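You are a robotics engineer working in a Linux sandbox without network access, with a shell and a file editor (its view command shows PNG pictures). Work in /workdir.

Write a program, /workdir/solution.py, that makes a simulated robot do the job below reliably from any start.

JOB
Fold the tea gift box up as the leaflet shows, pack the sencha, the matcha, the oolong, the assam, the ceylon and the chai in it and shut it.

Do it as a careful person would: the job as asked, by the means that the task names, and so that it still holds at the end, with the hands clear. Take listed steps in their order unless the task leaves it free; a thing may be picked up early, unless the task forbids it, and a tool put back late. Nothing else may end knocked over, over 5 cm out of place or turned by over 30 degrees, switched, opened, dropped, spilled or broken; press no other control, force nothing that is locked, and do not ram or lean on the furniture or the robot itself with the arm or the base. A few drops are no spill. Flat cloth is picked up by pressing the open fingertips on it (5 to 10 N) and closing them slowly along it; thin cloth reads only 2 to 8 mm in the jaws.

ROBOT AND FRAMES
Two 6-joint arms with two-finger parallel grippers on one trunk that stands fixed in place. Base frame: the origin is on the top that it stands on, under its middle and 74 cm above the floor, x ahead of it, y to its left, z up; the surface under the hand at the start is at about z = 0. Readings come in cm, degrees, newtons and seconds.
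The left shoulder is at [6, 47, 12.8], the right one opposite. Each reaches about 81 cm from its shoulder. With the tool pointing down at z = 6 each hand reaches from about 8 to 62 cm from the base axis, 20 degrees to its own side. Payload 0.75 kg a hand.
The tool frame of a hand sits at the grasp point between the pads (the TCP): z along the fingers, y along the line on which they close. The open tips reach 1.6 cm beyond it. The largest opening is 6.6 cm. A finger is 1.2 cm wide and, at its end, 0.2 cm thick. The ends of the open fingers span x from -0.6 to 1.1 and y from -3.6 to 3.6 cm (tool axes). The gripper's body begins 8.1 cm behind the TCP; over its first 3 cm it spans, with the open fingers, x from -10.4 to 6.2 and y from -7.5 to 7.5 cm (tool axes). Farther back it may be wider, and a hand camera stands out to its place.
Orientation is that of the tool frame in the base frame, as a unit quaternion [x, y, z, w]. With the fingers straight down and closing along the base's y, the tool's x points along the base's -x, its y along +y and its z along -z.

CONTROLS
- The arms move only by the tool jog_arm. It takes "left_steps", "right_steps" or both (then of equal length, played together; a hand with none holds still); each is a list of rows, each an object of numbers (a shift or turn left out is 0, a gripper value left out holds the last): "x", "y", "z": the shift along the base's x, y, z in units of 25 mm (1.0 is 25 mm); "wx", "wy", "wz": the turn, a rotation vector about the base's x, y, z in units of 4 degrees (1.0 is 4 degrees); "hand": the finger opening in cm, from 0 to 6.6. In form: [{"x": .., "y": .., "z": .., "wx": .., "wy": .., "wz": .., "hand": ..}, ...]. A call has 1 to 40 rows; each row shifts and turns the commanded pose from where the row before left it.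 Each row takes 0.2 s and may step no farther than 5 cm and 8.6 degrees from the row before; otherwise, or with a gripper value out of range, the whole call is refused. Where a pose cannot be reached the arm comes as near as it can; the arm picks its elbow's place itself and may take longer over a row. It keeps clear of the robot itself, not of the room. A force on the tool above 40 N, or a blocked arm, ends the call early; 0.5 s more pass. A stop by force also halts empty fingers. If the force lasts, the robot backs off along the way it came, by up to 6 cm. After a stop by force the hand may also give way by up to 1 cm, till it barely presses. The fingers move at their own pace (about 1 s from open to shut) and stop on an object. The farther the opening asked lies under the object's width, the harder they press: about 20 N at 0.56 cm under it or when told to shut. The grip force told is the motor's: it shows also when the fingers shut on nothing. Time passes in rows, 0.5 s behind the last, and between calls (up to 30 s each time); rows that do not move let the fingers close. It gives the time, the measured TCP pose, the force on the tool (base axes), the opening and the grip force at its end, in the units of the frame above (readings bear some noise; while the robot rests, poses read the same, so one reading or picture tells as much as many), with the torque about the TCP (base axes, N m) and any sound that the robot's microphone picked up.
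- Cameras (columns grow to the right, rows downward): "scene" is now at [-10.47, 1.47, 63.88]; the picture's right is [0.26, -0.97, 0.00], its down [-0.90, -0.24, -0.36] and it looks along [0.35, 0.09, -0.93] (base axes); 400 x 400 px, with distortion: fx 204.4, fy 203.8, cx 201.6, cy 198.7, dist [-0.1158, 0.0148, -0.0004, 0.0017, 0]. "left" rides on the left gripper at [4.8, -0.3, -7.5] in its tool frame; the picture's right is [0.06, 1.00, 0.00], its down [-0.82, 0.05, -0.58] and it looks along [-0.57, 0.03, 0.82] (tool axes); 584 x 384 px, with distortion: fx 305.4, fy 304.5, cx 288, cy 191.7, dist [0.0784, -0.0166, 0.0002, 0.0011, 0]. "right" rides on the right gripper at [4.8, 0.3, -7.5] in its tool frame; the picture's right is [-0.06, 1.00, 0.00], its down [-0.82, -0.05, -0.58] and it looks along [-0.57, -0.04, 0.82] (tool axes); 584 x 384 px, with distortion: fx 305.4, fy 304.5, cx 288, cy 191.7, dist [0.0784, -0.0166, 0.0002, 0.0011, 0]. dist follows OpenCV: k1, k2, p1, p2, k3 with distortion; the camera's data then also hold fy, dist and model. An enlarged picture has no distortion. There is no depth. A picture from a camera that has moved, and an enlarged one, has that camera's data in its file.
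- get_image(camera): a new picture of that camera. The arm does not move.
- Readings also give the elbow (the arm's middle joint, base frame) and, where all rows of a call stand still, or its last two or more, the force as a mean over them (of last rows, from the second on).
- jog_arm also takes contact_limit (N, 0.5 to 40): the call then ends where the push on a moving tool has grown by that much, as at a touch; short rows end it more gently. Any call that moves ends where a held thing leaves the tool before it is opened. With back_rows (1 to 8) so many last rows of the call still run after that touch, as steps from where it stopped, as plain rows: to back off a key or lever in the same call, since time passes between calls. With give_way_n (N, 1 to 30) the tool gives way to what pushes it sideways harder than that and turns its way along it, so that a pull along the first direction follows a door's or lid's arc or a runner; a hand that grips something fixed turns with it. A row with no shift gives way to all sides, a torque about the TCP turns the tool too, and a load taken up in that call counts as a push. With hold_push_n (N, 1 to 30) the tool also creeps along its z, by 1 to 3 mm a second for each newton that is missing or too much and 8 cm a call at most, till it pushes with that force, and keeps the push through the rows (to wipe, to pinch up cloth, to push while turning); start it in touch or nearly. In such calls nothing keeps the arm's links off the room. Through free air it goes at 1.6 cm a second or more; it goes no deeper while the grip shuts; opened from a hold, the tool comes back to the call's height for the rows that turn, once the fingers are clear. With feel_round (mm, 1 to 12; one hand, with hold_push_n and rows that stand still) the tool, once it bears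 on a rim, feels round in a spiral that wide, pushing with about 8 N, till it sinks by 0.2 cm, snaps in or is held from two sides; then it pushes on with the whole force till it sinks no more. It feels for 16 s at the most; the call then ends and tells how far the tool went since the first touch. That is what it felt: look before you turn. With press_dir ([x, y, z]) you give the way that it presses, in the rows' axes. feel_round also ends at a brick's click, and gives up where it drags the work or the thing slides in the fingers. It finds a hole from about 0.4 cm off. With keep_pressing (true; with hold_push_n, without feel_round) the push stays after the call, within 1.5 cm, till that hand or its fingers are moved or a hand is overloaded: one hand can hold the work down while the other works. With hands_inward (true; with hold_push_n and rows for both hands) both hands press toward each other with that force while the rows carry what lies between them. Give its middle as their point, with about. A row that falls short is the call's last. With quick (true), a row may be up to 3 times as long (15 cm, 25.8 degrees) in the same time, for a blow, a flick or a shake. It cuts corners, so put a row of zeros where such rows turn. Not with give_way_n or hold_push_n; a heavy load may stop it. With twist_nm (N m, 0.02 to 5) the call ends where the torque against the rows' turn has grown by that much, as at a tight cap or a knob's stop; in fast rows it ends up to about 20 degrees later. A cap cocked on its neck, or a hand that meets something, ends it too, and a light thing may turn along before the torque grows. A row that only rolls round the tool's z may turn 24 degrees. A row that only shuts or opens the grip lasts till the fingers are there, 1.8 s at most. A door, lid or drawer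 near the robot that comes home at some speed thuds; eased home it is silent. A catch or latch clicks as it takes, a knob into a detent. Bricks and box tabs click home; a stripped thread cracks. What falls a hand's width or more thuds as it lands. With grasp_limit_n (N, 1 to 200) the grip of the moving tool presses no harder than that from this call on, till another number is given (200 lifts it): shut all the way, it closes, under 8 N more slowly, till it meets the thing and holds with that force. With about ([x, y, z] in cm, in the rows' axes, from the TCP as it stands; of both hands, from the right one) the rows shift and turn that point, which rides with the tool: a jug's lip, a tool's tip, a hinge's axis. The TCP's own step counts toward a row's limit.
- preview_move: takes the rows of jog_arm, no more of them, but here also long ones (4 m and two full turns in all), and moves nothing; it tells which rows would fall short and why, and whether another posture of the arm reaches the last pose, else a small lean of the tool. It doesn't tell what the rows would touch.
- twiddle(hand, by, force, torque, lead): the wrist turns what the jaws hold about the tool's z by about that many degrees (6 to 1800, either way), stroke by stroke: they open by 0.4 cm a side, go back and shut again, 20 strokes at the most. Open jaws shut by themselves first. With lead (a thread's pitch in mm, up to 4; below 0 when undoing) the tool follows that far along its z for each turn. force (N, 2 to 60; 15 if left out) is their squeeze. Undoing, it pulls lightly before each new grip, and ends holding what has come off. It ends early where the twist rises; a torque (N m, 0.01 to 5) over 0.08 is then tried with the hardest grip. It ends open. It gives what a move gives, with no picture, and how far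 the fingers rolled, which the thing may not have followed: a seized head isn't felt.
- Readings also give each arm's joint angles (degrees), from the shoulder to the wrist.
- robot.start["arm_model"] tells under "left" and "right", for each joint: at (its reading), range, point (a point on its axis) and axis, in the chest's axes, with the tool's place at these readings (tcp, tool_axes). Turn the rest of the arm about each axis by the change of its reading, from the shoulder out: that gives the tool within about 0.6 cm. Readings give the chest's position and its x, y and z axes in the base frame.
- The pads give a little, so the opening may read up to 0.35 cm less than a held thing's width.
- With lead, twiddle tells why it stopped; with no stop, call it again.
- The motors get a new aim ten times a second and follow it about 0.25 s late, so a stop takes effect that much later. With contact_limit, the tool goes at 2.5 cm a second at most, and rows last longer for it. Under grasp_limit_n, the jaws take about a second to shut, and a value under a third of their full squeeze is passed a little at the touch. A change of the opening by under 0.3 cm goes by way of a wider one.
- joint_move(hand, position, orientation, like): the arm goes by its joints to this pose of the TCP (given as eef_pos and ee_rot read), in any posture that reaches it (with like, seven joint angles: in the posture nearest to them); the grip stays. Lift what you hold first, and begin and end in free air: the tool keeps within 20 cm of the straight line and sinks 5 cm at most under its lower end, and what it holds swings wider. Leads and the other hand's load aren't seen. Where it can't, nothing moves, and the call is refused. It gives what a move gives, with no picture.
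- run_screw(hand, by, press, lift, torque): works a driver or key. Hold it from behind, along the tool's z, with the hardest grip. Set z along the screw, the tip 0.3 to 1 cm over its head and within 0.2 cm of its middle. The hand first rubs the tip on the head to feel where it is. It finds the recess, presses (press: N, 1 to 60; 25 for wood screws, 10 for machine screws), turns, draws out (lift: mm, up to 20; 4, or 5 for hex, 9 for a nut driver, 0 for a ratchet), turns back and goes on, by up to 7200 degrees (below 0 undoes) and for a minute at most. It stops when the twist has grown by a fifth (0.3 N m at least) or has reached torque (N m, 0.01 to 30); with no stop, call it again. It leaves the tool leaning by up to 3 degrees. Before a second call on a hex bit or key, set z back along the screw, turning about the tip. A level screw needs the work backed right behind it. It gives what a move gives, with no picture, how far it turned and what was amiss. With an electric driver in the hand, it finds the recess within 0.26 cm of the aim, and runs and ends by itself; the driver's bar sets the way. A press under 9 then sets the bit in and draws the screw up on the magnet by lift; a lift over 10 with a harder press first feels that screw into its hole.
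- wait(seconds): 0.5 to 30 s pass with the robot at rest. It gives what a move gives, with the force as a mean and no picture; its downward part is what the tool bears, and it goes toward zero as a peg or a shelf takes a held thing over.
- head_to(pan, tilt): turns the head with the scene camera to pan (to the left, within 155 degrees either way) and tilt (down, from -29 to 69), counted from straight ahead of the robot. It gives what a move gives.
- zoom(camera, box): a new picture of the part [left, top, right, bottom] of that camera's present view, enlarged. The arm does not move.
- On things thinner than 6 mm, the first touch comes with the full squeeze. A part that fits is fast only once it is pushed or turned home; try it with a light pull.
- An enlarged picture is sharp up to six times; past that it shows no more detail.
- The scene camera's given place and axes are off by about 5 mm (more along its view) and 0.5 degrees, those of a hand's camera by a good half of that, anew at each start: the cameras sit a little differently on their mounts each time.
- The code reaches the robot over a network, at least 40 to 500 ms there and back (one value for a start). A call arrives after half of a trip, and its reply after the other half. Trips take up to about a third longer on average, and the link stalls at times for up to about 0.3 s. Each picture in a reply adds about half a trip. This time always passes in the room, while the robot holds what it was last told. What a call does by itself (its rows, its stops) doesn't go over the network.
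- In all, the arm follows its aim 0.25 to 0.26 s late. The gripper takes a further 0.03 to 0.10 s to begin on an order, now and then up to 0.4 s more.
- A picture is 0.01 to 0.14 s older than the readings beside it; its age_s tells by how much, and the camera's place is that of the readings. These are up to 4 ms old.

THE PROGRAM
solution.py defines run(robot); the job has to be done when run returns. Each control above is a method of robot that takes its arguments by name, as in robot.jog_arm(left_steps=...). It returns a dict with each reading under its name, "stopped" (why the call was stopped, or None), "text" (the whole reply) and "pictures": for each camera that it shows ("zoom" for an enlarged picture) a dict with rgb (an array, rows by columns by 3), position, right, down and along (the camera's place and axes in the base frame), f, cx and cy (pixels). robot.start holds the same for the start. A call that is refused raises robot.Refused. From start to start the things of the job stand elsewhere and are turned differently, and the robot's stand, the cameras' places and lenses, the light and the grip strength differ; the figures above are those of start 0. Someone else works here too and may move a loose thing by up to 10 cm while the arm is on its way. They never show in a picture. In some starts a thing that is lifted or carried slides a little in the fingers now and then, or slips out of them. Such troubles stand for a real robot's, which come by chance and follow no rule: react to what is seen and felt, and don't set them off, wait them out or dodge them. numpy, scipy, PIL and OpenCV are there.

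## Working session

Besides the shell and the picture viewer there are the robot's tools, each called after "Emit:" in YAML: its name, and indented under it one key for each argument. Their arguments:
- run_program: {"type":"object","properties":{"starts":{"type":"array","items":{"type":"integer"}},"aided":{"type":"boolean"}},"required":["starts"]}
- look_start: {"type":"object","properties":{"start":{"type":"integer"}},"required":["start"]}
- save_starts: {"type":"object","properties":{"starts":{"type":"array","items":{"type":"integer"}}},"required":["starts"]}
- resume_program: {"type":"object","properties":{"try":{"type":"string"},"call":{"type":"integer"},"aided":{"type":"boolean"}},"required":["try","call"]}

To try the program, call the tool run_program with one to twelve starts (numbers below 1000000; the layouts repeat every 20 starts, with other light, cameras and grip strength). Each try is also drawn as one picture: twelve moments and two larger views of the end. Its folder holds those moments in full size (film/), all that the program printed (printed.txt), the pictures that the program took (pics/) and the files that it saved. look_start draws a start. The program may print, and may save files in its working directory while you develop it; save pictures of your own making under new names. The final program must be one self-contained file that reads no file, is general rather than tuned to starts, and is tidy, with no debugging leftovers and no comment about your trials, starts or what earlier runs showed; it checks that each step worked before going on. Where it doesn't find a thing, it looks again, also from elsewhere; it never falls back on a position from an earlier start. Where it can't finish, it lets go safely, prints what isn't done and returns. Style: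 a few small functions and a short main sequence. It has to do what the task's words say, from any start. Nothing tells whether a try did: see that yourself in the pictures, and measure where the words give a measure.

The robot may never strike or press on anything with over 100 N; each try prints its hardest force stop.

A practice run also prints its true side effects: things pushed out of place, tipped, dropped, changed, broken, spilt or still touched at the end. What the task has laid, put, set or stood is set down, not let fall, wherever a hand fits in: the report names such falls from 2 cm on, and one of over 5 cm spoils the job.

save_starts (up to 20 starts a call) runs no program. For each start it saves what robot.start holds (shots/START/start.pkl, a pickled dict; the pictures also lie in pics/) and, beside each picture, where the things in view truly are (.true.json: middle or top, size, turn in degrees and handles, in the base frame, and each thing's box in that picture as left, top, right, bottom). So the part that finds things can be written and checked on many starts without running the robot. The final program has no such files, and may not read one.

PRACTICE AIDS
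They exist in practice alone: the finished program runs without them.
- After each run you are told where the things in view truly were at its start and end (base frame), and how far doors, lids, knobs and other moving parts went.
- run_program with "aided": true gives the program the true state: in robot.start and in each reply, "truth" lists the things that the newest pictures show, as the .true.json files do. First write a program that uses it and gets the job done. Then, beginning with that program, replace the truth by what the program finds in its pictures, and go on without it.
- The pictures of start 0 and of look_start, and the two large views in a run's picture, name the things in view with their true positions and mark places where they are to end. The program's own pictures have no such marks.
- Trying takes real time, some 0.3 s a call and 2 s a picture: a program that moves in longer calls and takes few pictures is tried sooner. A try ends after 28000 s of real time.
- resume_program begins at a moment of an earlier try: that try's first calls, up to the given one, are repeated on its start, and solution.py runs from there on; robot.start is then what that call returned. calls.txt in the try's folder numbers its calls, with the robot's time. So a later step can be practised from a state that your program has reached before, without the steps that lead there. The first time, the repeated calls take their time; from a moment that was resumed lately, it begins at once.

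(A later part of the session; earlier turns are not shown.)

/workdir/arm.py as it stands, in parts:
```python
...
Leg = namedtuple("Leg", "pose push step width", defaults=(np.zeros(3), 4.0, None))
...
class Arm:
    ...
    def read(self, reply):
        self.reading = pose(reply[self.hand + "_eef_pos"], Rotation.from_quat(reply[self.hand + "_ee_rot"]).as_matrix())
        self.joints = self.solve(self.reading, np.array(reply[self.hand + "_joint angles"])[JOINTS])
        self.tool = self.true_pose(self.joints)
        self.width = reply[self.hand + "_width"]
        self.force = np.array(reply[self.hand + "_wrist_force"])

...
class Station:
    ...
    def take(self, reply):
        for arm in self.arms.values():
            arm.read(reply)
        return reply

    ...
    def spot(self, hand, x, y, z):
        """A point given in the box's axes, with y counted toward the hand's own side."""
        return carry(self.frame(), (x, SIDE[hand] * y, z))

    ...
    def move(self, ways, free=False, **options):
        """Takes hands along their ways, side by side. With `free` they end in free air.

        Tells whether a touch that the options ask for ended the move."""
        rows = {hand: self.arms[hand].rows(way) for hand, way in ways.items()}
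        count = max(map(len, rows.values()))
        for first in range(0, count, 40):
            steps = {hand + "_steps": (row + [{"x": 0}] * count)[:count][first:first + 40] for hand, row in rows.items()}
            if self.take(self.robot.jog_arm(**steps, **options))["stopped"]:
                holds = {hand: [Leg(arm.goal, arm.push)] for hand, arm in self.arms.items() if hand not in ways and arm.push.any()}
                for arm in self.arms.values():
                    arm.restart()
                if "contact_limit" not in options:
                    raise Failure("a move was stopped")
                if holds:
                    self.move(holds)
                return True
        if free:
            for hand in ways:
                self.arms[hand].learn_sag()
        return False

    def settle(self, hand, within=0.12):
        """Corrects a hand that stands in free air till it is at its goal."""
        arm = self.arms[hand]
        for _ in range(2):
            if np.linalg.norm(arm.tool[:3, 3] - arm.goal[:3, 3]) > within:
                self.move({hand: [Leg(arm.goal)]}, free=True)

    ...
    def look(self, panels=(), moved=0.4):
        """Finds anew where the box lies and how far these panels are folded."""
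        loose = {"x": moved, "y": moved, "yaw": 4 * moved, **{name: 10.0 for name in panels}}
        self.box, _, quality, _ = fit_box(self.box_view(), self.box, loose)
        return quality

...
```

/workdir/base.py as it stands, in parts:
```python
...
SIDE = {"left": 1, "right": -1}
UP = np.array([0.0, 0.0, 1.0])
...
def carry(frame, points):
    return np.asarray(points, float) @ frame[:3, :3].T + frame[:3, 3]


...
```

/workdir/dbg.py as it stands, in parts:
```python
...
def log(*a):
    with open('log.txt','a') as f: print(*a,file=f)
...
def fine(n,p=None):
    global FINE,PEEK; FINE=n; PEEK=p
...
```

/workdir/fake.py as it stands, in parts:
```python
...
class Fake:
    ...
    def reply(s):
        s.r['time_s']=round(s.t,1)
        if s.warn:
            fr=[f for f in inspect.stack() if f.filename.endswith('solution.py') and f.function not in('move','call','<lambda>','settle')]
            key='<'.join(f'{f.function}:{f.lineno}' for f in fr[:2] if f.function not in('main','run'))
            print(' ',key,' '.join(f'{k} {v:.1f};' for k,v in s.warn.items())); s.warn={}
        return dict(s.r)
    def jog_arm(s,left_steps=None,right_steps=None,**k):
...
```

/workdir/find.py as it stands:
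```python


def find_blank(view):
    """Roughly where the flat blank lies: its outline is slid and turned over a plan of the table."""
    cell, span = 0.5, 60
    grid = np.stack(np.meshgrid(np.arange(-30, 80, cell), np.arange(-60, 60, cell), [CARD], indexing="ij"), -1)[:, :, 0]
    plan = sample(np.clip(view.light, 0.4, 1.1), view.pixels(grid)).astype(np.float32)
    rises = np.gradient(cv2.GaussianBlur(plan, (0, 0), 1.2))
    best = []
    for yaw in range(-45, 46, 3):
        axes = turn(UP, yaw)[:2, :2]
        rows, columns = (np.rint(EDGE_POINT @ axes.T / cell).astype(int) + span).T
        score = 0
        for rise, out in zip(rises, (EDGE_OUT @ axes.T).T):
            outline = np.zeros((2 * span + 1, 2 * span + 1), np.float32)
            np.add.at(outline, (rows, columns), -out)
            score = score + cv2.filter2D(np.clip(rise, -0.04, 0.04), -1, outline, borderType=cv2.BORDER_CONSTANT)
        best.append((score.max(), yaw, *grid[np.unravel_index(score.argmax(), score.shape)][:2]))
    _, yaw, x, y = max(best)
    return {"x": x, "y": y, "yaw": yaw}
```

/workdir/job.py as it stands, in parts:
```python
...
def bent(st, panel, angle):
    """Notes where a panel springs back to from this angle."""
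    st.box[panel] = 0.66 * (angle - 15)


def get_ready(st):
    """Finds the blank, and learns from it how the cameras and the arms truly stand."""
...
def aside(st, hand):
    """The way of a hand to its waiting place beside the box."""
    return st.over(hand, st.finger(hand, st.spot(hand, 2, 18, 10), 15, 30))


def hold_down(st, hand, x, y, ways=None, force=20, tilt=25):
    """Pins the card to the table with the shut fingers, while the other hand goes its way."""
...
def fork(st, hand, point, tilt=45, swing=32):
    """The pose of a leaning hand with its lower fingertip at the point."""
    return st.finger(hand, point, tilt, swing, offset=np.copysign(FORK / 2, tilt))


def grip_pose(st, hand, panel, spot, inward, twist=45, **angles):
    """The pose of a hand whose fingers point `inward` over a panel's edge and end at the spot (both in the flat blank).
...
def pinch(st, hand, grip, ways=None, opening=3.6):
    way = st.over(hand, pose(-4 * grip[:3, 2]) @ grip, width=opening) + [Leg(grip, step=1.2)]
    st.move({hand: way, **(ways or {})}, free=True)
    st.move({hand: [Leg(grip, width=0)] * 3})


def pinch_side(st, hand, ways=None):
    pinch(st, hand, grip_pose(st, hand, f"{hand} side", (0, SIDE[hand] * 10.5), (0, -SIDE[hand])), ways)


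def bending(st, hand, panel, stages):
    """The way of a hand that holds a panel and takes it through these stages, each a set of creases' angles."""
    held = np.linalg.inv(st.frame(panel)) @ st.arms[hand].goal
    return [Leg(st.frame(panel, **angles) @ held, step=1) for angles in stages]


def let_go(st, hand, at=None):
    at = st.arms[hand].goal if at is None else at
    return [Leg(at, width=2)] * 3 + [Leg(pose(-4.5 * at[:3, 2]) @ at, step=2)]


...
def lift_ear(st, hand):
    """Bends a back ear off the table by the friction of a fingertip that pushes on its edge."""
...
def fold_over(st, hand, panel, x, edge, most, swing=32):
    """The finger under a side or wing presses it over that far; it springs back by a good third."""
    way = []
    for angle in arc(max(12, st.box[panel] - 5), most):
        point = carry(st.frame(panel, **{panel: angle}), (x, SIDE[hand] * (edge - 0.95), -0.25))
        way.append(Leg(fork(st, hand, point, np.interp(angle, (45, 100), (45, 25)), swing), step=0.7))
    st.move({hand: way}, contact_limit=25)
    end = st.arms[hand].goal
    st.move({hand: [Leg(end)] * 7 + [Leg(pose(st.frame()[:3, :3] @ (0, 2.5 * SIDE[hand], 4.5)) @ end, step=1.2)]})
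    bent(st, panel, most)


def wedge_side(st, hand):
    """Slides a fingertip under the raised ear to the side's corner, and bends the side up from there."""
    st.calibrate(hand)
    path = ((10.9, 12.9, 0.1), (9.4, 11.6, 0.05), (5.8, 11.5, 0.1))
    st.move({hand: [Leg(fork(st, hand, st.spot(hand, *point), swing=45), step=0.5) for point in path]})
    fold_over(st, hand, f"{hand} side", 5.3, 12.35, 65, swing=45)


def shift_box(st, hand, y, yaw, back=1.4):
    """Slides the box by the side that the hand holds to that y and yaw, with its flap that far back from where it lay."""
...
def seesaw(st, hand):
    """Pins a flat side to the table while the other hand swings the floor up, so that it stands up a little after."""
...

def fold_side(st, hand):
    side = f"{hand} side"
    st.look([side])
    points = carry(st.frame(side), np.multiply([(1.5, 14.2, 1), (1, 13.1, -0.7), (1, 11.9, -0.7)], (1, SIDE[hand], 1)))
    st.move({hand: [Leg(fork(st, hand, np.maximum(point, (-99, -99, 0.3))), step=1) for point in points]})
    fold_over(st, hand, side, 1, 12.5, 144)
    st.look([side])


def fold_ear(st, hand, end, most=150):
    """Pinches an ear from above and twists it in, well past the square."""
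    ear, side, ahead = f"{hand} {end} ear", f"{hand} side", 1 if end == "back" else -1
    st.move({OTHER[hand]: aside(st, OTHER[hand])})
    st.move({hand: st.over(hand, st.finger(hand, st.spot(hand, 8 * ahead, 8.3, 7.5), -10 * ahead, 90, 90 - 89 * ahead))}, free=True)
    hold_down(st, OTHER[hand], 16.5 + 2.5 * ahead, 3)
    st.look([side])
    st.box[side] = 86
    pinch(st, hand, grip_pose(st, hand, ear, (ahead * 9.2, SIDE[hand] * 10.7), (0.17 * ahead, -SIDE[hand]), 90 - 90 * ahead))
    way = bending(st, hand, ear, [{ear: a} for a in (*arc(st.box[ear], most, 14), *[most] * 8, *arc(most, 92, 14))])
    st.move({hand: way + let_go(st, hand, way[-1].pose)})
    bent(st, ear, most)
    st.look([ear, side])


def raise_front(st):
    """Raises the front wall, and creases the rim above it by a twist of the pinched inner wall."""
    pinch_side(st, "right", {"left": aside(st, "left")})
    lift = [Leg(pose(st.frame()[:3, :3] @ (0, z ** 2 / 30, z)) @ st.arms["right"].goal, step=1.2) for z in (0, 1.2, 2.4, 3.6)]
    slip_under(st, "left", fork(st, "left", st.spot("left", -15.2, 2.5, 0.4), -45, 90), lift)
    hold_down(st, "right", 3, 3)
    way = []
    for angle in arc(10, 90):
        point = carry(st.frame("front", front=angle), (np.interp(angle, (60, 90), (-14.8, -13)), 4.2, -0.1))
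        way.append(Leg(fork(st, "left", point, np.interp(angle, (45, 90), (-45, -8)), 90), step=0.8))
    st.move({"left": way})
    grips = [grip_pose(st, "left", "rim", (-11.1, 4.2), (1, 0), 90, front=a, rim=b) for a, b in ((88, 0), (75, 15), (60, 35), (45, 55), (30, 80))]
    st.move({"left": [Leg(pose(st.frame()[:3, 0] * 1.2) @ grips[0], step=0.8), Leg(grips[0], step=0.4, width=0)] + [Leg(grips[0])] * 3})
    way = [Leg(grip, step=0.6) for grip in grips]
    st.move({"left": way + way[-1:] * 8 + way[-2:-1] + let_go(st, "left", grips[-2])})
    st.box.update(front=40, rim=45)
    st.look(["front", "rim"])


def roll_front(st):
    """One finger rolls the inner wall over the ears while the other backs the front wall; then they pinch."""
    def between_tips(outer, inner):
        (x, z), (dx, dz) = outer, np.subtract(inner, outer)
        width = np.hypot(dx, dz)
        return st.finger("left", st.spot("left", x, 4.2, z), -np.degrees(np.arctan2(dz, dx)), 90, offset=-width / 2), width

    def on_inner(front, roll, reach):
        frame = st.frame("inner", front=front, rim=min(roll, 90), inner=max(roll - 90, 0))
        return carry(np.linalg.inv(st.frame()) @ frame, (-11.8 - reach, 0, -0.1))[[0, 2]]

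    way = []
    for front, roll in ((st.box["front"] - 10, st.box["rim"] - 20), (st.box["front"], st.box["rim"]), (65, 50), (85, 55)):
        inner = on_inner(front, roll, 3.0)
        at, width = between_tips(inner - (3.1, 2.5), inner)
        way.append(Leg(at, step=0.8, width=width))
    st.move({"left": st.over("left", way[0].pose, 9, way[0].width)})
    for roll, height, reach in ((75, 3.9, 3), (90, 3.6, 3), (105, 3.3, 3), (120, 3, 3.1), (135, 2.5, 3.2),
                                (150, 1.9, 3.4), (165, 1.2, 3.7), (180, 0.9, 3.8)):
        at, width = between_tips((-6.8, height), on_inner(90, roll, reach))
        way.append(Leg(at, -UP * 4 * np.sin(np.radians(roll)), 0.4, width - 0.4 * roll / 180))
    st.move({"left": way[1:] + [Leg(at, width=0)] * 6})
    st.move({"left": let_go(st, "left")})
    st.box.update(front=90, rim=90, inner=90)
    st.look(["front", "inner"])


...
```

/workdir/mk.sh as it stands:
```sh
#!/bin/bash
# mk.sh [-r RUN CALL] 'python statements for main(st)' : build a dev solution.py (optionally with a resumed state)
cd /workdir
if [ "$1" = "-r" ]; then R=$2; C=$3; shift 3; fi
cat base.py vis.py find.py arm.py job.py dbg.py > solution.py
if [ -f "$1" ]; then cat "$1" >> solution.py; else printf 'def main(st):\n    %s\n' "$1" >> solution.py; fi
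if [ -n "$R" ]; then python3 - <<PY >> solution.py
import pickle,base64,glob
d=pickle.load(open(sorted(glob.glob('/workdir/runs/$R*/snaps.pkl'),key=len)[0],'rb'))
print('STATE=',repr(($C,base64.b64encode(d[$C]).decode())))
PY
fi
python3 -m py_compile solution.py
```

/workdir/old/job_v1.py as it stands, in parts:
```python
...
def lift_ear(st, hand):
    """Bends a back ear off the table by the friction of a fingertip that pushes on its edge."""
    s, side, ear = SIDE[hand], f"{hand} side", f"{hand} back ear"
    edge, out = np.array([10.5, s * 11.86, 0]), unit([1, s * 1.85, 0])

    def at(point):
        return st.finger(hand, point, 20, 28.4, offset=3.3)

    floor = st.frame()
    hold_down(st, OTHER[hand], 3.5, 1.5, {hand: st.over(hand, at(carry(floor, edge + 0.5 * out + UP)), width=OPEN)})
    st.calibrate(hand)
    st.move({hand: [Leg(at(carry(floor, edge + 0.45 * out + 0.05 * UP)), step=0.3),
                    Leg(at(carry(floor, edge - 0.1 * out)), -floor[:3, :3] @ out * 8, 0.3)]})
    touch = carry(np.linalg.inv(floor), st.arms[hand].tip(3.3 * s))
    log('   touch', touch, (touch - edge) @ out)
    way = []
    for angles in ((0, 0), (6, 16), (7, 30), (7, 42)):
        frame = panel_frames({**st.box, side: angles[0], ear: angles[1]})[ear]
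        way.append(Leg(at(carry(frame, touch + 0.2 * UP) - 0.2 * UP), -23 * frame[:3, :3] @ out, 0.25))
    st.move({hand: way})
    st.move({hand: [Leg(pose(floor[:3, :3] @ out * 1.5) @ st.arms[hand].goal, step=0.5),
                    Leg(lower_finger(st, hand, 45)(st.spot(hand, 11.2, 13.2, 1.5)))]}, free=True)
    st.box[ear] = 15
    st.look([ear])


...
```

```bash
cd /workdir && for s in 4 15; do echo == $s; cat runs/046_start$s/log.txt | sed -n '20,$p' | cut -c1-170; done
```

```text
== 4
#20 37s  l 6.0,11.1,1.4 e 1.0,0.4,0.1 F 12,1,3 w3.2 | LBE=28
#21 39s  l 5.2,9.8,3.6 e 0.8,0.8,-0.3 F 3,6,-4 w3.3 | yaw=-7 LBE=34 LS=43
#22 42s  l 4.5,11.7,8.2 e 0.1,0.2,-0.2 F -0,-1,-4 w3.2 | x=16.4 yaw=-6 LBE=14 LS=20
#23 look (388, 409)  | off  | unseen 
#24 46s  l 0.6,11.0,1.8 e 0.2,-0.1,0.0 F -4,3,1 w3.2 | 
  STOP stopped in row 16 (left hand): the force on the tool changed by as much as was asked; the commanded pose now lies on the row's line, as far along as t
#26 52s  r 3.8,-2.7,0.3 e -0.1,-0.3,0.0 F -0,-6,26 | x=16.1 y=9.4 yaw=-1 LS=64
#26 52s  l 0.7,6.2,3.7 e -0.0,0.0,-0.0 F 4,-3,-2 w3.2 | 
#27 56s  l 0.9,8.6,8.4 e 0.1,-0.1,0.2 F -1,-1,-5 w3.2 | LS=54
#28 look (74, 382)  | off y=2.0 yaw=-5 LS=27 | unseen 
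#29 60s  l 0.3,9.4,2.3 e 0.3,-0.1,0.3 F -2,4,1 w3.6 | r 2.0,-17.6,10.7 e 0.0,0.4,0.7 F 2,7,-0 | y=9.2
#30 62s  l 0.3,9.3,2.3 e 0.3,-0.3,0.2 F -2,0,0 w0.2 | yaw=0
#31 64s  l 1.2,15.4,2.2 e -0.1,-0.1,0.2 F -4,-1,4 w0.2 | x=14.7 y=15.8 yaw=-15
#32 look (406, 470) yaw=-16 | off y=-0.1 yaw=1 | unseen 
#33 69s  r -0.2,-9.7,0.5 e -0.2,0.1,0.2 F 0,1,16 | 
#34 70s  r -0.2,-9.7,0.5 e -0.2,0.1,0.2 F -1,2,17 | 
#35 76s  l 0.6,2.9,14.0 e 0.2,0.2,-0.1 F -4,8,-3 w0.2 | x=14.0 y=13.7 yaw=-15 RS=42 LS=58 LBE=18 back=11
#36 78s  r 4.0,-13.8,5.0 e 0.1,0.2,0.3 F 1,1,3 w3.2 | x=13.8 y=13.1 yaw=-16 LS=64 RS=19 LBE=16 back=2 RW=2
#37 82s  l 0.2,9.5,2.2 e -0.2,0.0,0.2 F -0,0,7 w0.2 | x=14.4 y=16.1 LS=53 back=0
#38 look (420, 452)  | off LBE=-2 RW=-2 | unseen 
#39 85s  l 1.6,9.2,2.2 e -0.2,-0.2,0.2 F 5,-1,-2 w0.2 | x=15.7 y=15.4 yaw=-14
#40 look (409, 448)  | off  | unseen 
#41 88s  l 0.6,12.2,5.8 e -0.0,-0.1,0.1 F 0,-1,-5 w2.0 | 
#42 91s  l 1.7,2.7,0.5 e -0.3,0.1,0.2 F -4,5,30 | 
#43 look (344, 382)  | off  | unseen 
#44 95s  r 0.2,-11.2,1.9 e -0.2,-0.2,0.2 F 0,-18,5 w3.3 | 
#45 99s  r -0.0,-4.4,3.4 e -0.2,0.0,0.3 F 1,-15,3 w3.3 | RS=136 RBE=-2 RFE=-2
#46 102s  r -0.0,-6.8,7.4 e -0.3,0.1,-0.3 F 0,10,-2 w3.2 | RS=74
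#47 look (217, 280)  | off RS=-2 RFE=2 | unseen 
#48 106s . l 1.8,17.9,10.0 e -0.2,-0.1,-0.0 F 6,-2,-1 | y=15.7
#49 112s . r -8.3,-8.0,7.8 e -0.3,0.3,0.3 F 2,-13,-2 w3.2 | 
#50 116s . l 13.7,2.9,0.5 e -0.3,-0.1,0.2 F -2,3,33 | y=15.5
#51 look (240, 355)  | off RS=-1 | unseen 
#52 119s . r -9.3,-8.1,3.1 e -0.1,0.3,0.4 F -1,1,2 w3.6 | 
#53 120s . r -9.4,-8.1,2.9 e -0.2,0.2,0.2 F -1,1,3 w0.2 | RS=87
#54 123s . r -8.1,-5.6,3.0 e -0.1,0.4,0.2 F -3,15,1 w0.2 | RFE=52
#55 125s . r -4.5,-5.5,3.0 e 0.2,0.4,0.1 F -0,6,2 w0.2 | RFE=121
#56 128s . r -3.5,-6.5,3.0 e 0.3,0.4,0.2 F -0,3,1 w0.2 | RFE=148
#57 129s . r -3.5,-6.5,3.0 e 0.3,0.4,0.2 F 1,2,0 w0.2 | 
#58 132s . r -5.4,-5.2,3.2 e 0.2,0.3,0.3 F -1,5,1 w0.2 | RFE=104
#59 134s . r -6.5,-6.4,7.0 e -0.3,0.1,-0.2 F -0,1,-3 w2.0 | RFE=83 RS=74
#60 look (240, 332)  | off RFE=7 RS=4 | unseen 
#61 138s . r 1.9,-17.7,10.5 e -0.1,0.3,0.5 F -1,5,-1 w2.0 | 
#62 145s . l -8.4,8.4,7.6 e -0.4,0.1,0.1 F 3,-5,-1 | x=15.5 yaw=-13
#63 149s . r 14.1,-3.0,0.3 e 0.1,0.0,0.0 F -0,-0,12 | 
#64 150s  r 14.1,-3.0,0.3 e 0.1,0.0,-0.0 F 2,11,17 | 
#65 look (278, 409)  | off LS=-2 | unseen 
#66 153s . l -9.5,8.5,2.8 e -0.3,0.1,0.1 F 1,-1,4 w3.6 | y=15.2 LFE=-3 LS=40
#67 155s . l -9.6,8.7,2.5 e -0.4,0.3,-0.2 F 1,-4,-0 | LFE=-1
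#68 157s . l -8.0,6.3,2.9 e -0.0,0.4,0.1 F 4,-5,-1 | 
#69 160s . l -4.9,6.1,2.9 e -0.1,0.2,0.0 F 3,-2,-1 | 
#70 162s . l -4.0,7.3,2.8 e -0.2,0.4,-0.0 F -1,3,-0 | 
#71 164s . l -4.0,7.2,2.8 e -0.2,0.4,0.0 F -1,3,-0 | 
#72 166s . l -5.9,5.9,2.9 e -0.2,0.4,-0.0 F -0,2,-1 | 
#73 169s . l -6.2,6.7,7.2 e 0.0,0.2,-0.1 F -1,-1,-4 w2.0 | 
#74 look (217, 390)  | off LFE=89 LS=40 | unseen 
#75 173s  r -0.0,-8.5,3.3 e -0.0,0.3,0.9 F 0,-7,1 w3.6 | l 1.7,18.0,10.0 e -0.3,-0.0,-0.0 F -4,0,-2 w2.0 | y=15.0
#76 174s . r 0.0,-8.3,3.4 e 0.0,0.5,0.9 F -1,-3,2 w0.2 | y=15.8 yaw=-14
#77 178s  r 0.0,-8.4,5.9 e 0.0,-0.0,-0.1 F -1,2,-5 w0.2 | l -16.3,2.4,2.6 e 0.3,-0.1,0.1 F -1,-1,2 w3.2 | y=15.5 yaw=-13 RS=66
#79 180s  l -13.9,2.4,1.5 e 0.1,-0.1,-0.1 F -2,-1,4 w3.2 | 
#80 183s . r 0.0,-10.1,7.6 e 0.0,-0.0,-0.3 F -0,0,-3 w2.0 | yaw=-14 RS=70 front=2
#81 187s . r 3.3,-3.0,0.4 e 0.3,-0.0,0.1 F 1,3,14 | rim=2 front=4
#82 188s  r 3.3,-3.0,0.4 e 0.3,-0.0,0.1 F -0,3,18 | 
#83 190s . l -11.2,4.0,7.2 e -0.3,-0.2,-0.1 F -3,-5,-2 w3.2 | inner=6 rim=7 front=38
#84 193s . l -5.6,4.0,6.6 e -0.3,-0.2,-0.2 F -3,6,-0 w3.2 | inner=4 rim=4 front=81 RFE=86
#85 196s . l -6.8,4.2,4.5 e -0.0,0.0,-0.1 F 2,-7,0 w0.2 | inner=1 front=82
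#86 200s . l -10.1,4.3,2.6 e 0.4,0.1,0.2 F 1,3,2 w0.2 | rim=79 front=30 RFE=83
#87 202s . l -8.7,4.5,7.7 e 0.3,0.3,-0.0 F 0,0,-4 w2.0 | rim=42 front=46
#88 look (162, 292)  | off yaw=1 inner=-2 RS=4 rim=4 | unseen 
#89 206s . l -14.0,4.2,4.5 e 0.0,-0.0,0.0 F -1,-0,2 w3.9 | front=42
#90 211s . l -4.7,4.1,4.6 e 0.2,-0.1,0.3 F 1,1,4 w3.9 | rim=76 inner=8 front=91 RS=84 RFE=122
  STOP stopped in row 4 (left hand): the force on the tool passed its limit at 46 N (the readings are from after the stop); the commanded pose is now the mea
#91 212s . l -4.8,3.8,4.6 e 0.0,0.0,0.0 F 1,-2,5 w5.0 | y=15.3 rim=73 inner=13 RFE=118
FAILURE a move was stopped
== 15
#20 39s  l 5.3,9.5,3.4 e 0.9,0.5,-0.5 F 3,6,-6 w3.3 | LBE=31 LS=46
#21 42s  l 4.3,11.7,8.2 e -0.1,0.2,-0.2 F 2,-3,-2 w3.2 | yaw=10 LBE=14 LS=22
#22 look (365, 395)  | off LBE=-1 LS=1 | unseen 
#23 46s  l 0.6,10.9,2.0 e 0.2,-0.1,0.1 F -1,3,2 w3.2 | 
  STOP stopped in row 14 (left hand): the force on the tool changed by as much as was asked; the commanded pose now lies on the row's line, as far along as t
#25 52s  r 3.3,-2.7,0.5 e -0.2,0.1,0.2 F -3,-2,20 | LS=117 LBE=1
#25 52s  l 0.4,5.6,3.5 e 0.0,0.0,-0.0 F -1,-3,0 w3.2 | 
#26 55s  l 0.2,8.2,7.8 e -0.2,0.2,-0.2 F 2,-5,-3 w3.2 | LS=64 LBE=8
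#27 look (261, 315)  | off LBE=6 | unseen 
#28 59s  l -0.1,9.2,2.2 e -0.1,0.0,-0.1 F -1,4,2 w3.6 | r 2.4,-17.8,10.6 e 0.4,0.2,0.6 F 5,6,-0 | y=6.7 yaw=11
#29 61s  l -0.1,8.9,2.3 e -0.1,-0.3,0.1 F -1,1,1 w0.2 | 
#30 63s  l 2.5,17.7,2.6 e 0.0,-0.1,0.3 F 2,-4,-2 w0.2 | x=13.9 y=15.8 yaw=-14 LS=63
#31 look (391, 466)  | off LS=2 | unseen 
#32 69s  r -0.2,-9.8,0.5 e -0.2,0.0,0.2 F 0,2,11 | 
#33 70s  r -0.2,-9.8,0.5 e -0.2,0.0,0.2 F -1,1,17 | 
#34 76s  l -0.1,2.3,14.1 e 0.1,-0.0,0.0 F -3,6,-2 w0.2 | x=13.3 y=13.5 RS=44 LS=65 back=5
#35 79s  r 4.0,-13.8,5.4 e 0.1,0.3,0.7 F 1,1,3 w3.2 | x=13.1 y=12.9 yaw=-15 LS=71 RS=22 back=1 RW=9
#36 83s  l -0.1,9.1,2.5 e 0.2,-0.0,0.2 F 1,1,2 w0.2 | x=14.0 y=15.8 LS=64 back=-1
#37 look (346, 443) yaw=-14 | off y=-0.1 RW=-8 | unseen 
#38 85s  l 0.0,8.9,2.6 e 0.2,-0.3,0.3 F -5,0,-0 w0.2 | y=15.6 yaw=-15
#39 look (355, 439)  | off  | unseen 
#40 89s  l -0.1,11.2,6.8 e 0.3,-0.1,0.4 F 1,-0,-4 w2.0 | 
#41 92s  l 2.0,2.4,0.5 e -0.0,-0.2,0.2 F 0,1,23 | 
#42 look (329, 377)  | off y=-0.2 | unseen 
#43 96s  r 0.3,-11.7,1.6 e -0.1,-0.7,-0.2 F 3,-24,5 w3.4 | yaw=-16 RS=1
#44 100s  r -0.1,-4.3,3.7 e -0.3,0.1,0.5 F 0,-8,0 w3.2 | RS=10
#45 103s  r 0.1,-6.7,7.4 e -0.2,0.2,-0.2 F -0,10,-2 w3.2 | 
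#46 look (192, 226)  | off y=-0.2 RS=75 | unseen 
#47 107s . l 1.9,17.8,10.2 e -0.1,-0.2,0.2 F 5,-2,-1 | x=13.8 y=15.8 yaw=-15
#48 113s . r -8.3,-8.0,8.1 e -0.3,0.3,0.6 F 4,-13,-2 w3.2 | 
#49 117s . l 14.1,2.8,0.6 e 0.1,-0.2,0.3 F -1,2,26 | 
#50 look (268, 395)  | off y=-0.2 RS=2 | unseen 
#51 120s . r -9.3,-8.0,3.3 e -0.1,0.2,0.6 F -0,1,2 w3.6 | 
#52 121s . r -9.3,-8.1,3.0 e -0.1,0.2,0.3 F 1,-6,0 | 
#53 124s . r -8.1,-5.8,2.6 e -0.1,0.2,-0.2 F -4,14,-1 | 
#54 127s . r -4.8,-5.5,2.7 e -0.0,0.4,-0.2 F -2,9,-2 | 
#55 129s . r -3.9,-6.5,3.0 e -0.2,0.3,0.2 F 1,-6,-1 | 
#56 131s . r -4.0,-6.5,3.1 e -0.2,0.4,0.3 F 2,-5,-2 | 
#57 133s . r -5.9,-5.4,2.8 e -0.3,0.1,-0.1 F -0,-1,-3 | 
#58 136s . r -6.5,-6.2,7.4 e -0.3,0.3,0.2 F 0,1,-4 w2.0 | 
#59 look (262, 371)  | off y=-0.2 RFE=82 RS=76 | unseen 
#60 140s . r 2.0,-17.6,10.7 e -0.0,0.4,0.7 F -1,8,-0 w2.0 | 
#61 147s . l -8.2,8.2,7.8 e -0.2,-0.1,0.3 F 3,-5,-1 | 
#62 151s . r 13.8,-2.9,0.5 e -0.2,0.1,0.2 F 1,7,14 | 
#63 152s  r 13.8,-2.9,0.5 e -0.2,0.1,0.2 F -1,-2,15 | 
#64 look (390, 438)  | off y=-0.1 | unseen 
#65 156s . l -9.2,8.3,2.9 e 0.0,-0.0,0.2 F 1,-0,3 w3.6 | LS=62
#66 157s . l -9.3,8.4,2.7 e -0.1,0.0,0.0 F 2,-2,2 w0.2 | LS=85
#67 160s . l -7.9,5.9,3.2 e 0.0,-0.1,0.4 F 4,-6,-3 w0.2 | y=16.0 LFE=53 lid=3 back=-2
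#68 162s . l -4.4,5.9,3.2 e 0.3,-0.0,0.3 F 6,-4,-3 w0.2 | yaw=-16 LFE=122
#69 165s . l -3.4,6.9,3.2 e 0.4,0.0,0.4 F 4,-2,-4 w0.2 | yaw=-15 LFE=149 LS=83
#70 166s . l -3.4,6.9,3.2 e 0.4,0.0,0.4 F 4,0,-2 w0.2 | 
#71 169s . l -5.4,5.4,3.3 e 0.2,-0.1,0.4 F 2,-4,-3 w0.2 | LFE=104
#72 172s . l -6.1,6.5,7.7 e 0.1,-0.0,0.4 F -0,-1,-4 w2.0 | yaw=-16 lid=1 LFE=84 LS=65
#73 look (372, 411)  | off  | unseen 
  TEXT ["right hand out of reach, approached as far as the arm can: row 9 (row 9: the arm can't take that pose from this posture; short by 0.7 cm and 4.0 degrees)"] ['sto
#74 176s  r 7.1,-8.8,9.6 e 7.1,1.7,9.0 F 1,8,-4 w3.6 | l 1.1,16.5,9.9 e -0.9,-1.5,-0.1 F -3,0,-2 w2.0 | x=13.6 y=15.8 back=-1
#75 177s . r 6.9,-9.1,9.2 e 6.9,1.3,8.7 F 1,6,-3 | 
#76 181s  r 6.4,-8.6,13.7 e 6.4,1.5,9.6 F 0,4,-3 | l -17.1,1.3,2.5 e -0.6,-1.2,-0.0 F 0,-0,3 w3.2 | 
#78 183s  l -14.6,1.1,1.4 e -0.5,-1.4,-0.2 F -0,-1,3 w3.2 | 
#79 187s . r 5.9,-14.5,12.3 e 5.9,0.3,9.7 F -1,6,-2 w2.0 | 
  TEXT ['right hand out of reach, approached as far as the arm can: row 10 (row 10: the arm is stretched; short by 2.6 cm and 8.0 degrees)'] ['stopped', 'text', 'time_s',
#80 190s . r 15.6,-1.8,17.9 e 12.6,1.2,17.6 F -1,-2,-1 | 
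#81 192s  r 15.7,-2.9,14.4 e 12.7,0.1,14.1 F -0,15,3 | 
#82 194s . l -11.6,2.8,7.2 e -0.7,-1.4,-0.1 F -2,-5,-1 w3.2 | 
#83 197s . l -5.9,2.8,6.7 e -0.6,-1.4,-0.1 F -1,4,0 w3.2 | 
#84 200s . l -7.4,2.9,4.5 e -0.6,-1.3,-0.1 F 3,-5,-2 | 
#85 204s . l -11.1,2.9,2.4 e -0.6,-1.3,0.0 F -2,3,1 | 
#86 207s . l -9.5,3.0,7.5 e -0.5,-1.2,-0.2 F 1,-2,-5 w2.0 | 
#87 look (290, 377)  | off front=33 rim=41 | unseen 
  STOP stopped in row 13 (left hand): the force on the tool passed its limit at 48 N (the readings are from after the stop); the commanded pose is now the me
#88 212s . l -16.3,2.9,1.4 e 0.0,0.0,0.0 F -1,1,8 w3.9 | 
FAILURE a move was stopped
```

```bash
cd /workdir
python3 - <<'E'
s=open('arm.py').read()
s=s.replace('''            if self.take(self.robot.jog_arm(**steps, **options))["stopped"]:
''','''            reply = self.take(self.robot.jog_arm(**steps, **options))
            if reply["stopped"] or "out of reach" in reply["text"]:
''').replace('''                if "contact_limit" not in options:
''','''                if not (reply["stopped"] and "contact_limit" in options):
''')
open('arm.py','w').write(s)
s=open('job.py').read()
s=s.replace('''    st.move({hand: way}, contact_limit=25)
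''','''    st.move({hand: way})
''')
s=s.replace('np.interp(angle, (45, 100), (45, 25)), swing)','np.interp(angle, (45, 100, 160), (45, 25, 20)), swing)')
s=s.replace('st.box[panel] = 0.66 * (angle - 15)','st.box[panel] = 0.62 * (angle - 15)')
a=s.index('def fold_side('); b=s.index('def fold_ear(')
s=s[:a]+'''def fold_side(st, hand, most=162):
    side = f"{hand} side"
    st.look([side])
    _, y, z = carry(np.linalg.inv(st.frame()) @ st.frame(side), (0, SIDE[hand] * 12.5, 0))
    y, z = abs(y), max(z - 1.1, 0.55)
    st.move({hand: [Leg(fork(st, hand, st.spot(hand, 1, y + 1.8, z + up)), step=1.5) for up in (2, 0)]}, free=True)
    st.settle(hand, 0.2)
    st.move({hand: [Leg(fork(st, hand, st.spot(hand, 1, y - 0.4, z)), step=0.7)]})
    fold_over(st, hand, side, 1, 12.5, most)
    st.look([side])


def straighten_ear(st, hand):
    ear, side = f"{hand} back ear", f"{hand} side"
    pinch(st, hand, grip_pose(st, hand, ear, (9.2, SIDE[hand] * 10.7), (0, -SIDE[hand]), 0))
    way = bending(st, hand, ear, [{side: a, ear: b} for a, b in ((70, 5), (86, 0), (86, -22), (86, -22), (86, -22), (86, -22), (70, 0))])
    st.move({hand: way + let_go(st, hand, way[-1].pose)})
    st.box[ear] = 0


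'''+s[b:]
s=s.replace('''    st.box[side] = 86
''','''    st.box[side] = min(st.box[side] + 8, 86)
''').replace('[{ear: a} for a','[{side: 86, ear: a} for a')
s=s.replace('''    grips = [grip_pose(st, "left", "rim", (-11.1, 4.2), (1, 0), 90, front=a, rim=b) for a, b in ((88, 0), (75, 15), (60, 35), (45, 55), (30, 80))]''',
'''    grips = [grip_pose(st, "left", "inner", (-12.6, 4.2), (1, 0), 90, front=a, rim=b / 10, inner=b)
             for a, b in ((88, 0), (75, 15), (60, 38), (45, 65), (35, 90), (25, 110), (40, 65))]''')
s=s.replace('''    st.move({"left": way + way[-1:] * 8 + way[-2:-1] + let_go(st, "left", grips[-2])})
    st.box.update(front=40, rim=45)
    st.look(["front", "rim"])''','''    st.move({"left": way[:-1] + way[-2:-1] * 8 + way[-1:] + let_go(st, "left", grips[-1])})
    st.box.update(front=42, inner=60)
    st.look(["front", "inner"])''')
s=s.replace('''        frame = st.frame("inner", front=front, rim=min(roll, 90), inner=max(roll - 90, 0))''','''        rim = np.interp(roll, (60, 125, 150, 180), (0, 15, 50, 85))
        frame = st.frame("inner", front=front, rim=rim, inner=roll - rim)''')
s=s.replace('''((st.box["front"] - 10, st.box["rim"] - 20), (st.box["front"], st.box["rim"]), (65, 50), (85, 55))''','''((st.box["front"] - 10, st.box["inner"] - 20), (st.box["front"], st.box["inner"]), (65, 65), (85, 70))''')
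s=s.replace('''((75, 3.9, 3), (90, 3.6, 3), (105, 3.3, 3), (120, 3, 3.1), (135, 2.5, 3.2),
                                (150, 1.9, 3.4), (165, 1.2, 3.7), (180, 0.9, 3.8))''','''((80, 3.9, 3), (92, 3.8, 3), (105, 3.6, 3), (120, 3.3, 3.1), (135, 2.8, 3.2),
                                (150, 2.2, 3.3), (165, 1.6, 3.4), (180, 1.4, 3.4))''')
s=s.replace('''way[1:] + [Leg(at, width=0)] * 6})''','''way[1:] + [Leg(at, width=0)] * 6 + [Leg(at, -12 * UP)] * 3})''')
open('job.py','w').write(s)
E
cat > e1.py <<'E'
def main(st):
    get_ready(st)
    variant = st.robot.start['pictures']['scene']['rgb'].sum() % 2 if 0 else int(st.box['y'] < 11)
    log('variant', variant)
    lift_ear(st, "left"); wedge_side(st, "left")
    if variant:
        fold_side(st, "left", 92); straighten_ear(st, "left")
    fine(2)
    try: fold_side(st, "left")
    except Failure: 
        st.move({"left": aside(st, "left")}); st.look(["left side"])
    fine(0)
    pinch_side(st, "left", {"right": aside(st, "right")})
    shift_box(st, "left", 15.5, -15, 1.7); seesaw(st, "right"); shift_box(st, "left", 15.5, -15)
    st.move({"left": let_go(st, "left")}); hold_down(st, "left", 2, 2.6)
    fine(4); fold_side(st, "right"); fine(0)
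    fold_ear(st,"right","front"); fold_ear(st,"left","front"); raise_front(st); fine(2); roll_front(st)
E
./mk.sh e1.py && python3 fake.py 4 15
```

```text
start 4
  fold_side:723 left ceylon -0.0;
  fold_over:678<fold_side:726 hands 2.0;
  fold_over:680<fold_side:726 hands 2.0;
  seesaw:712 hands 0.6;
  pinch:613<fold_ear:746 right pole 3.5;
  raise_front:768 hands 0.4;
time 223 []
start 15
  straighten_ear:734 left jump -26.9;
  fold_over:678<fold_side:726 hands 2.0;
  fold_over:680<fold_side:726 hands 2.0;
  seesaw:712 hands 0.6;
  pinch:613<fold_ear:746 right pole 2.2;
  pinch:614<fold_ear:746 right pole 2.8;
  fold_ear:748 right pole 2.8;
  raise_front:768 hands 0.4;
time 246 []
```

```bash
cd /workdir && ls && cat mk.sh && cat e1.py
```

```text
__pycache__
arm.py
base.py
cal.pkl
dbg.py
e1.py
fake.py
find.py
finger.pkl
job.py
lab.py
log.txt
mk.sh
mont.py
old
pics
runs
shots
solution.py
start0
tools.py
vis.py
#!/bin/bash
# mk.sh [-r RUN CALL] 'python statements for main(st)' : build a dev solution.py (optionally with a resumed state)
cd /workdir
if [ "$1" = "-r" ]; then R=$2; C=$3; shift 3; fi
cat base.py vis.py find.py arm.py job.py dbg.py > solution.py
if [ -f "$1" ]; then cat "$1" >> solution.py; else printf 'def main(st):\n    %s\n' "$1" >> solution.py; fi
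if [ -n "$R" ]; then python3 - <<PY >> solution.py
import pickle,base64,glob
d=pickle.load(open(sorted(glob.glob('/workdir/runs/$R*/snaps.pkl'),key=len)[0],'rb'))
print('STATE=',repr(($C,base64.b64encode(d[$C]).decode())))
PY
fi
python3 -m py_compile solution.py
def main(st):
    get_ready(st)
    variant = st.robot.start['pictures']['scene']['rgb'].sum() % 2 if 0 else int(st.box['y'] < 11)
    log('variant', variant)
    lift_ear(st, "left"); wedge_side(st, "left")
    if variant:
        fold_side(st, "left", 92); straighten_ear(st, "left")
    fine(2)
    try: fold_side(st, "left")
    except Failure: 
        st.move({"left": aside(st, "left")}); st.look(["left side"])
    fine(0)
    pinch_side(st, "left", {"right": aside(st, "right")})
    shift_box(st, "left", 15.5, -15, 1.7); seesaw(st, "right"); shift_box(st, "left", 15.5, -15)
    st.move({"left": let_go(st, "left")}); hold_down(st, "left", 2, 2.6)
    fine(4); fold_side(st, "right"); fine(0)
    fold_ear(st,"right","front"); fold_ear(st,"left","front"); raise_front(st); fine(2); roll_front(st)
```

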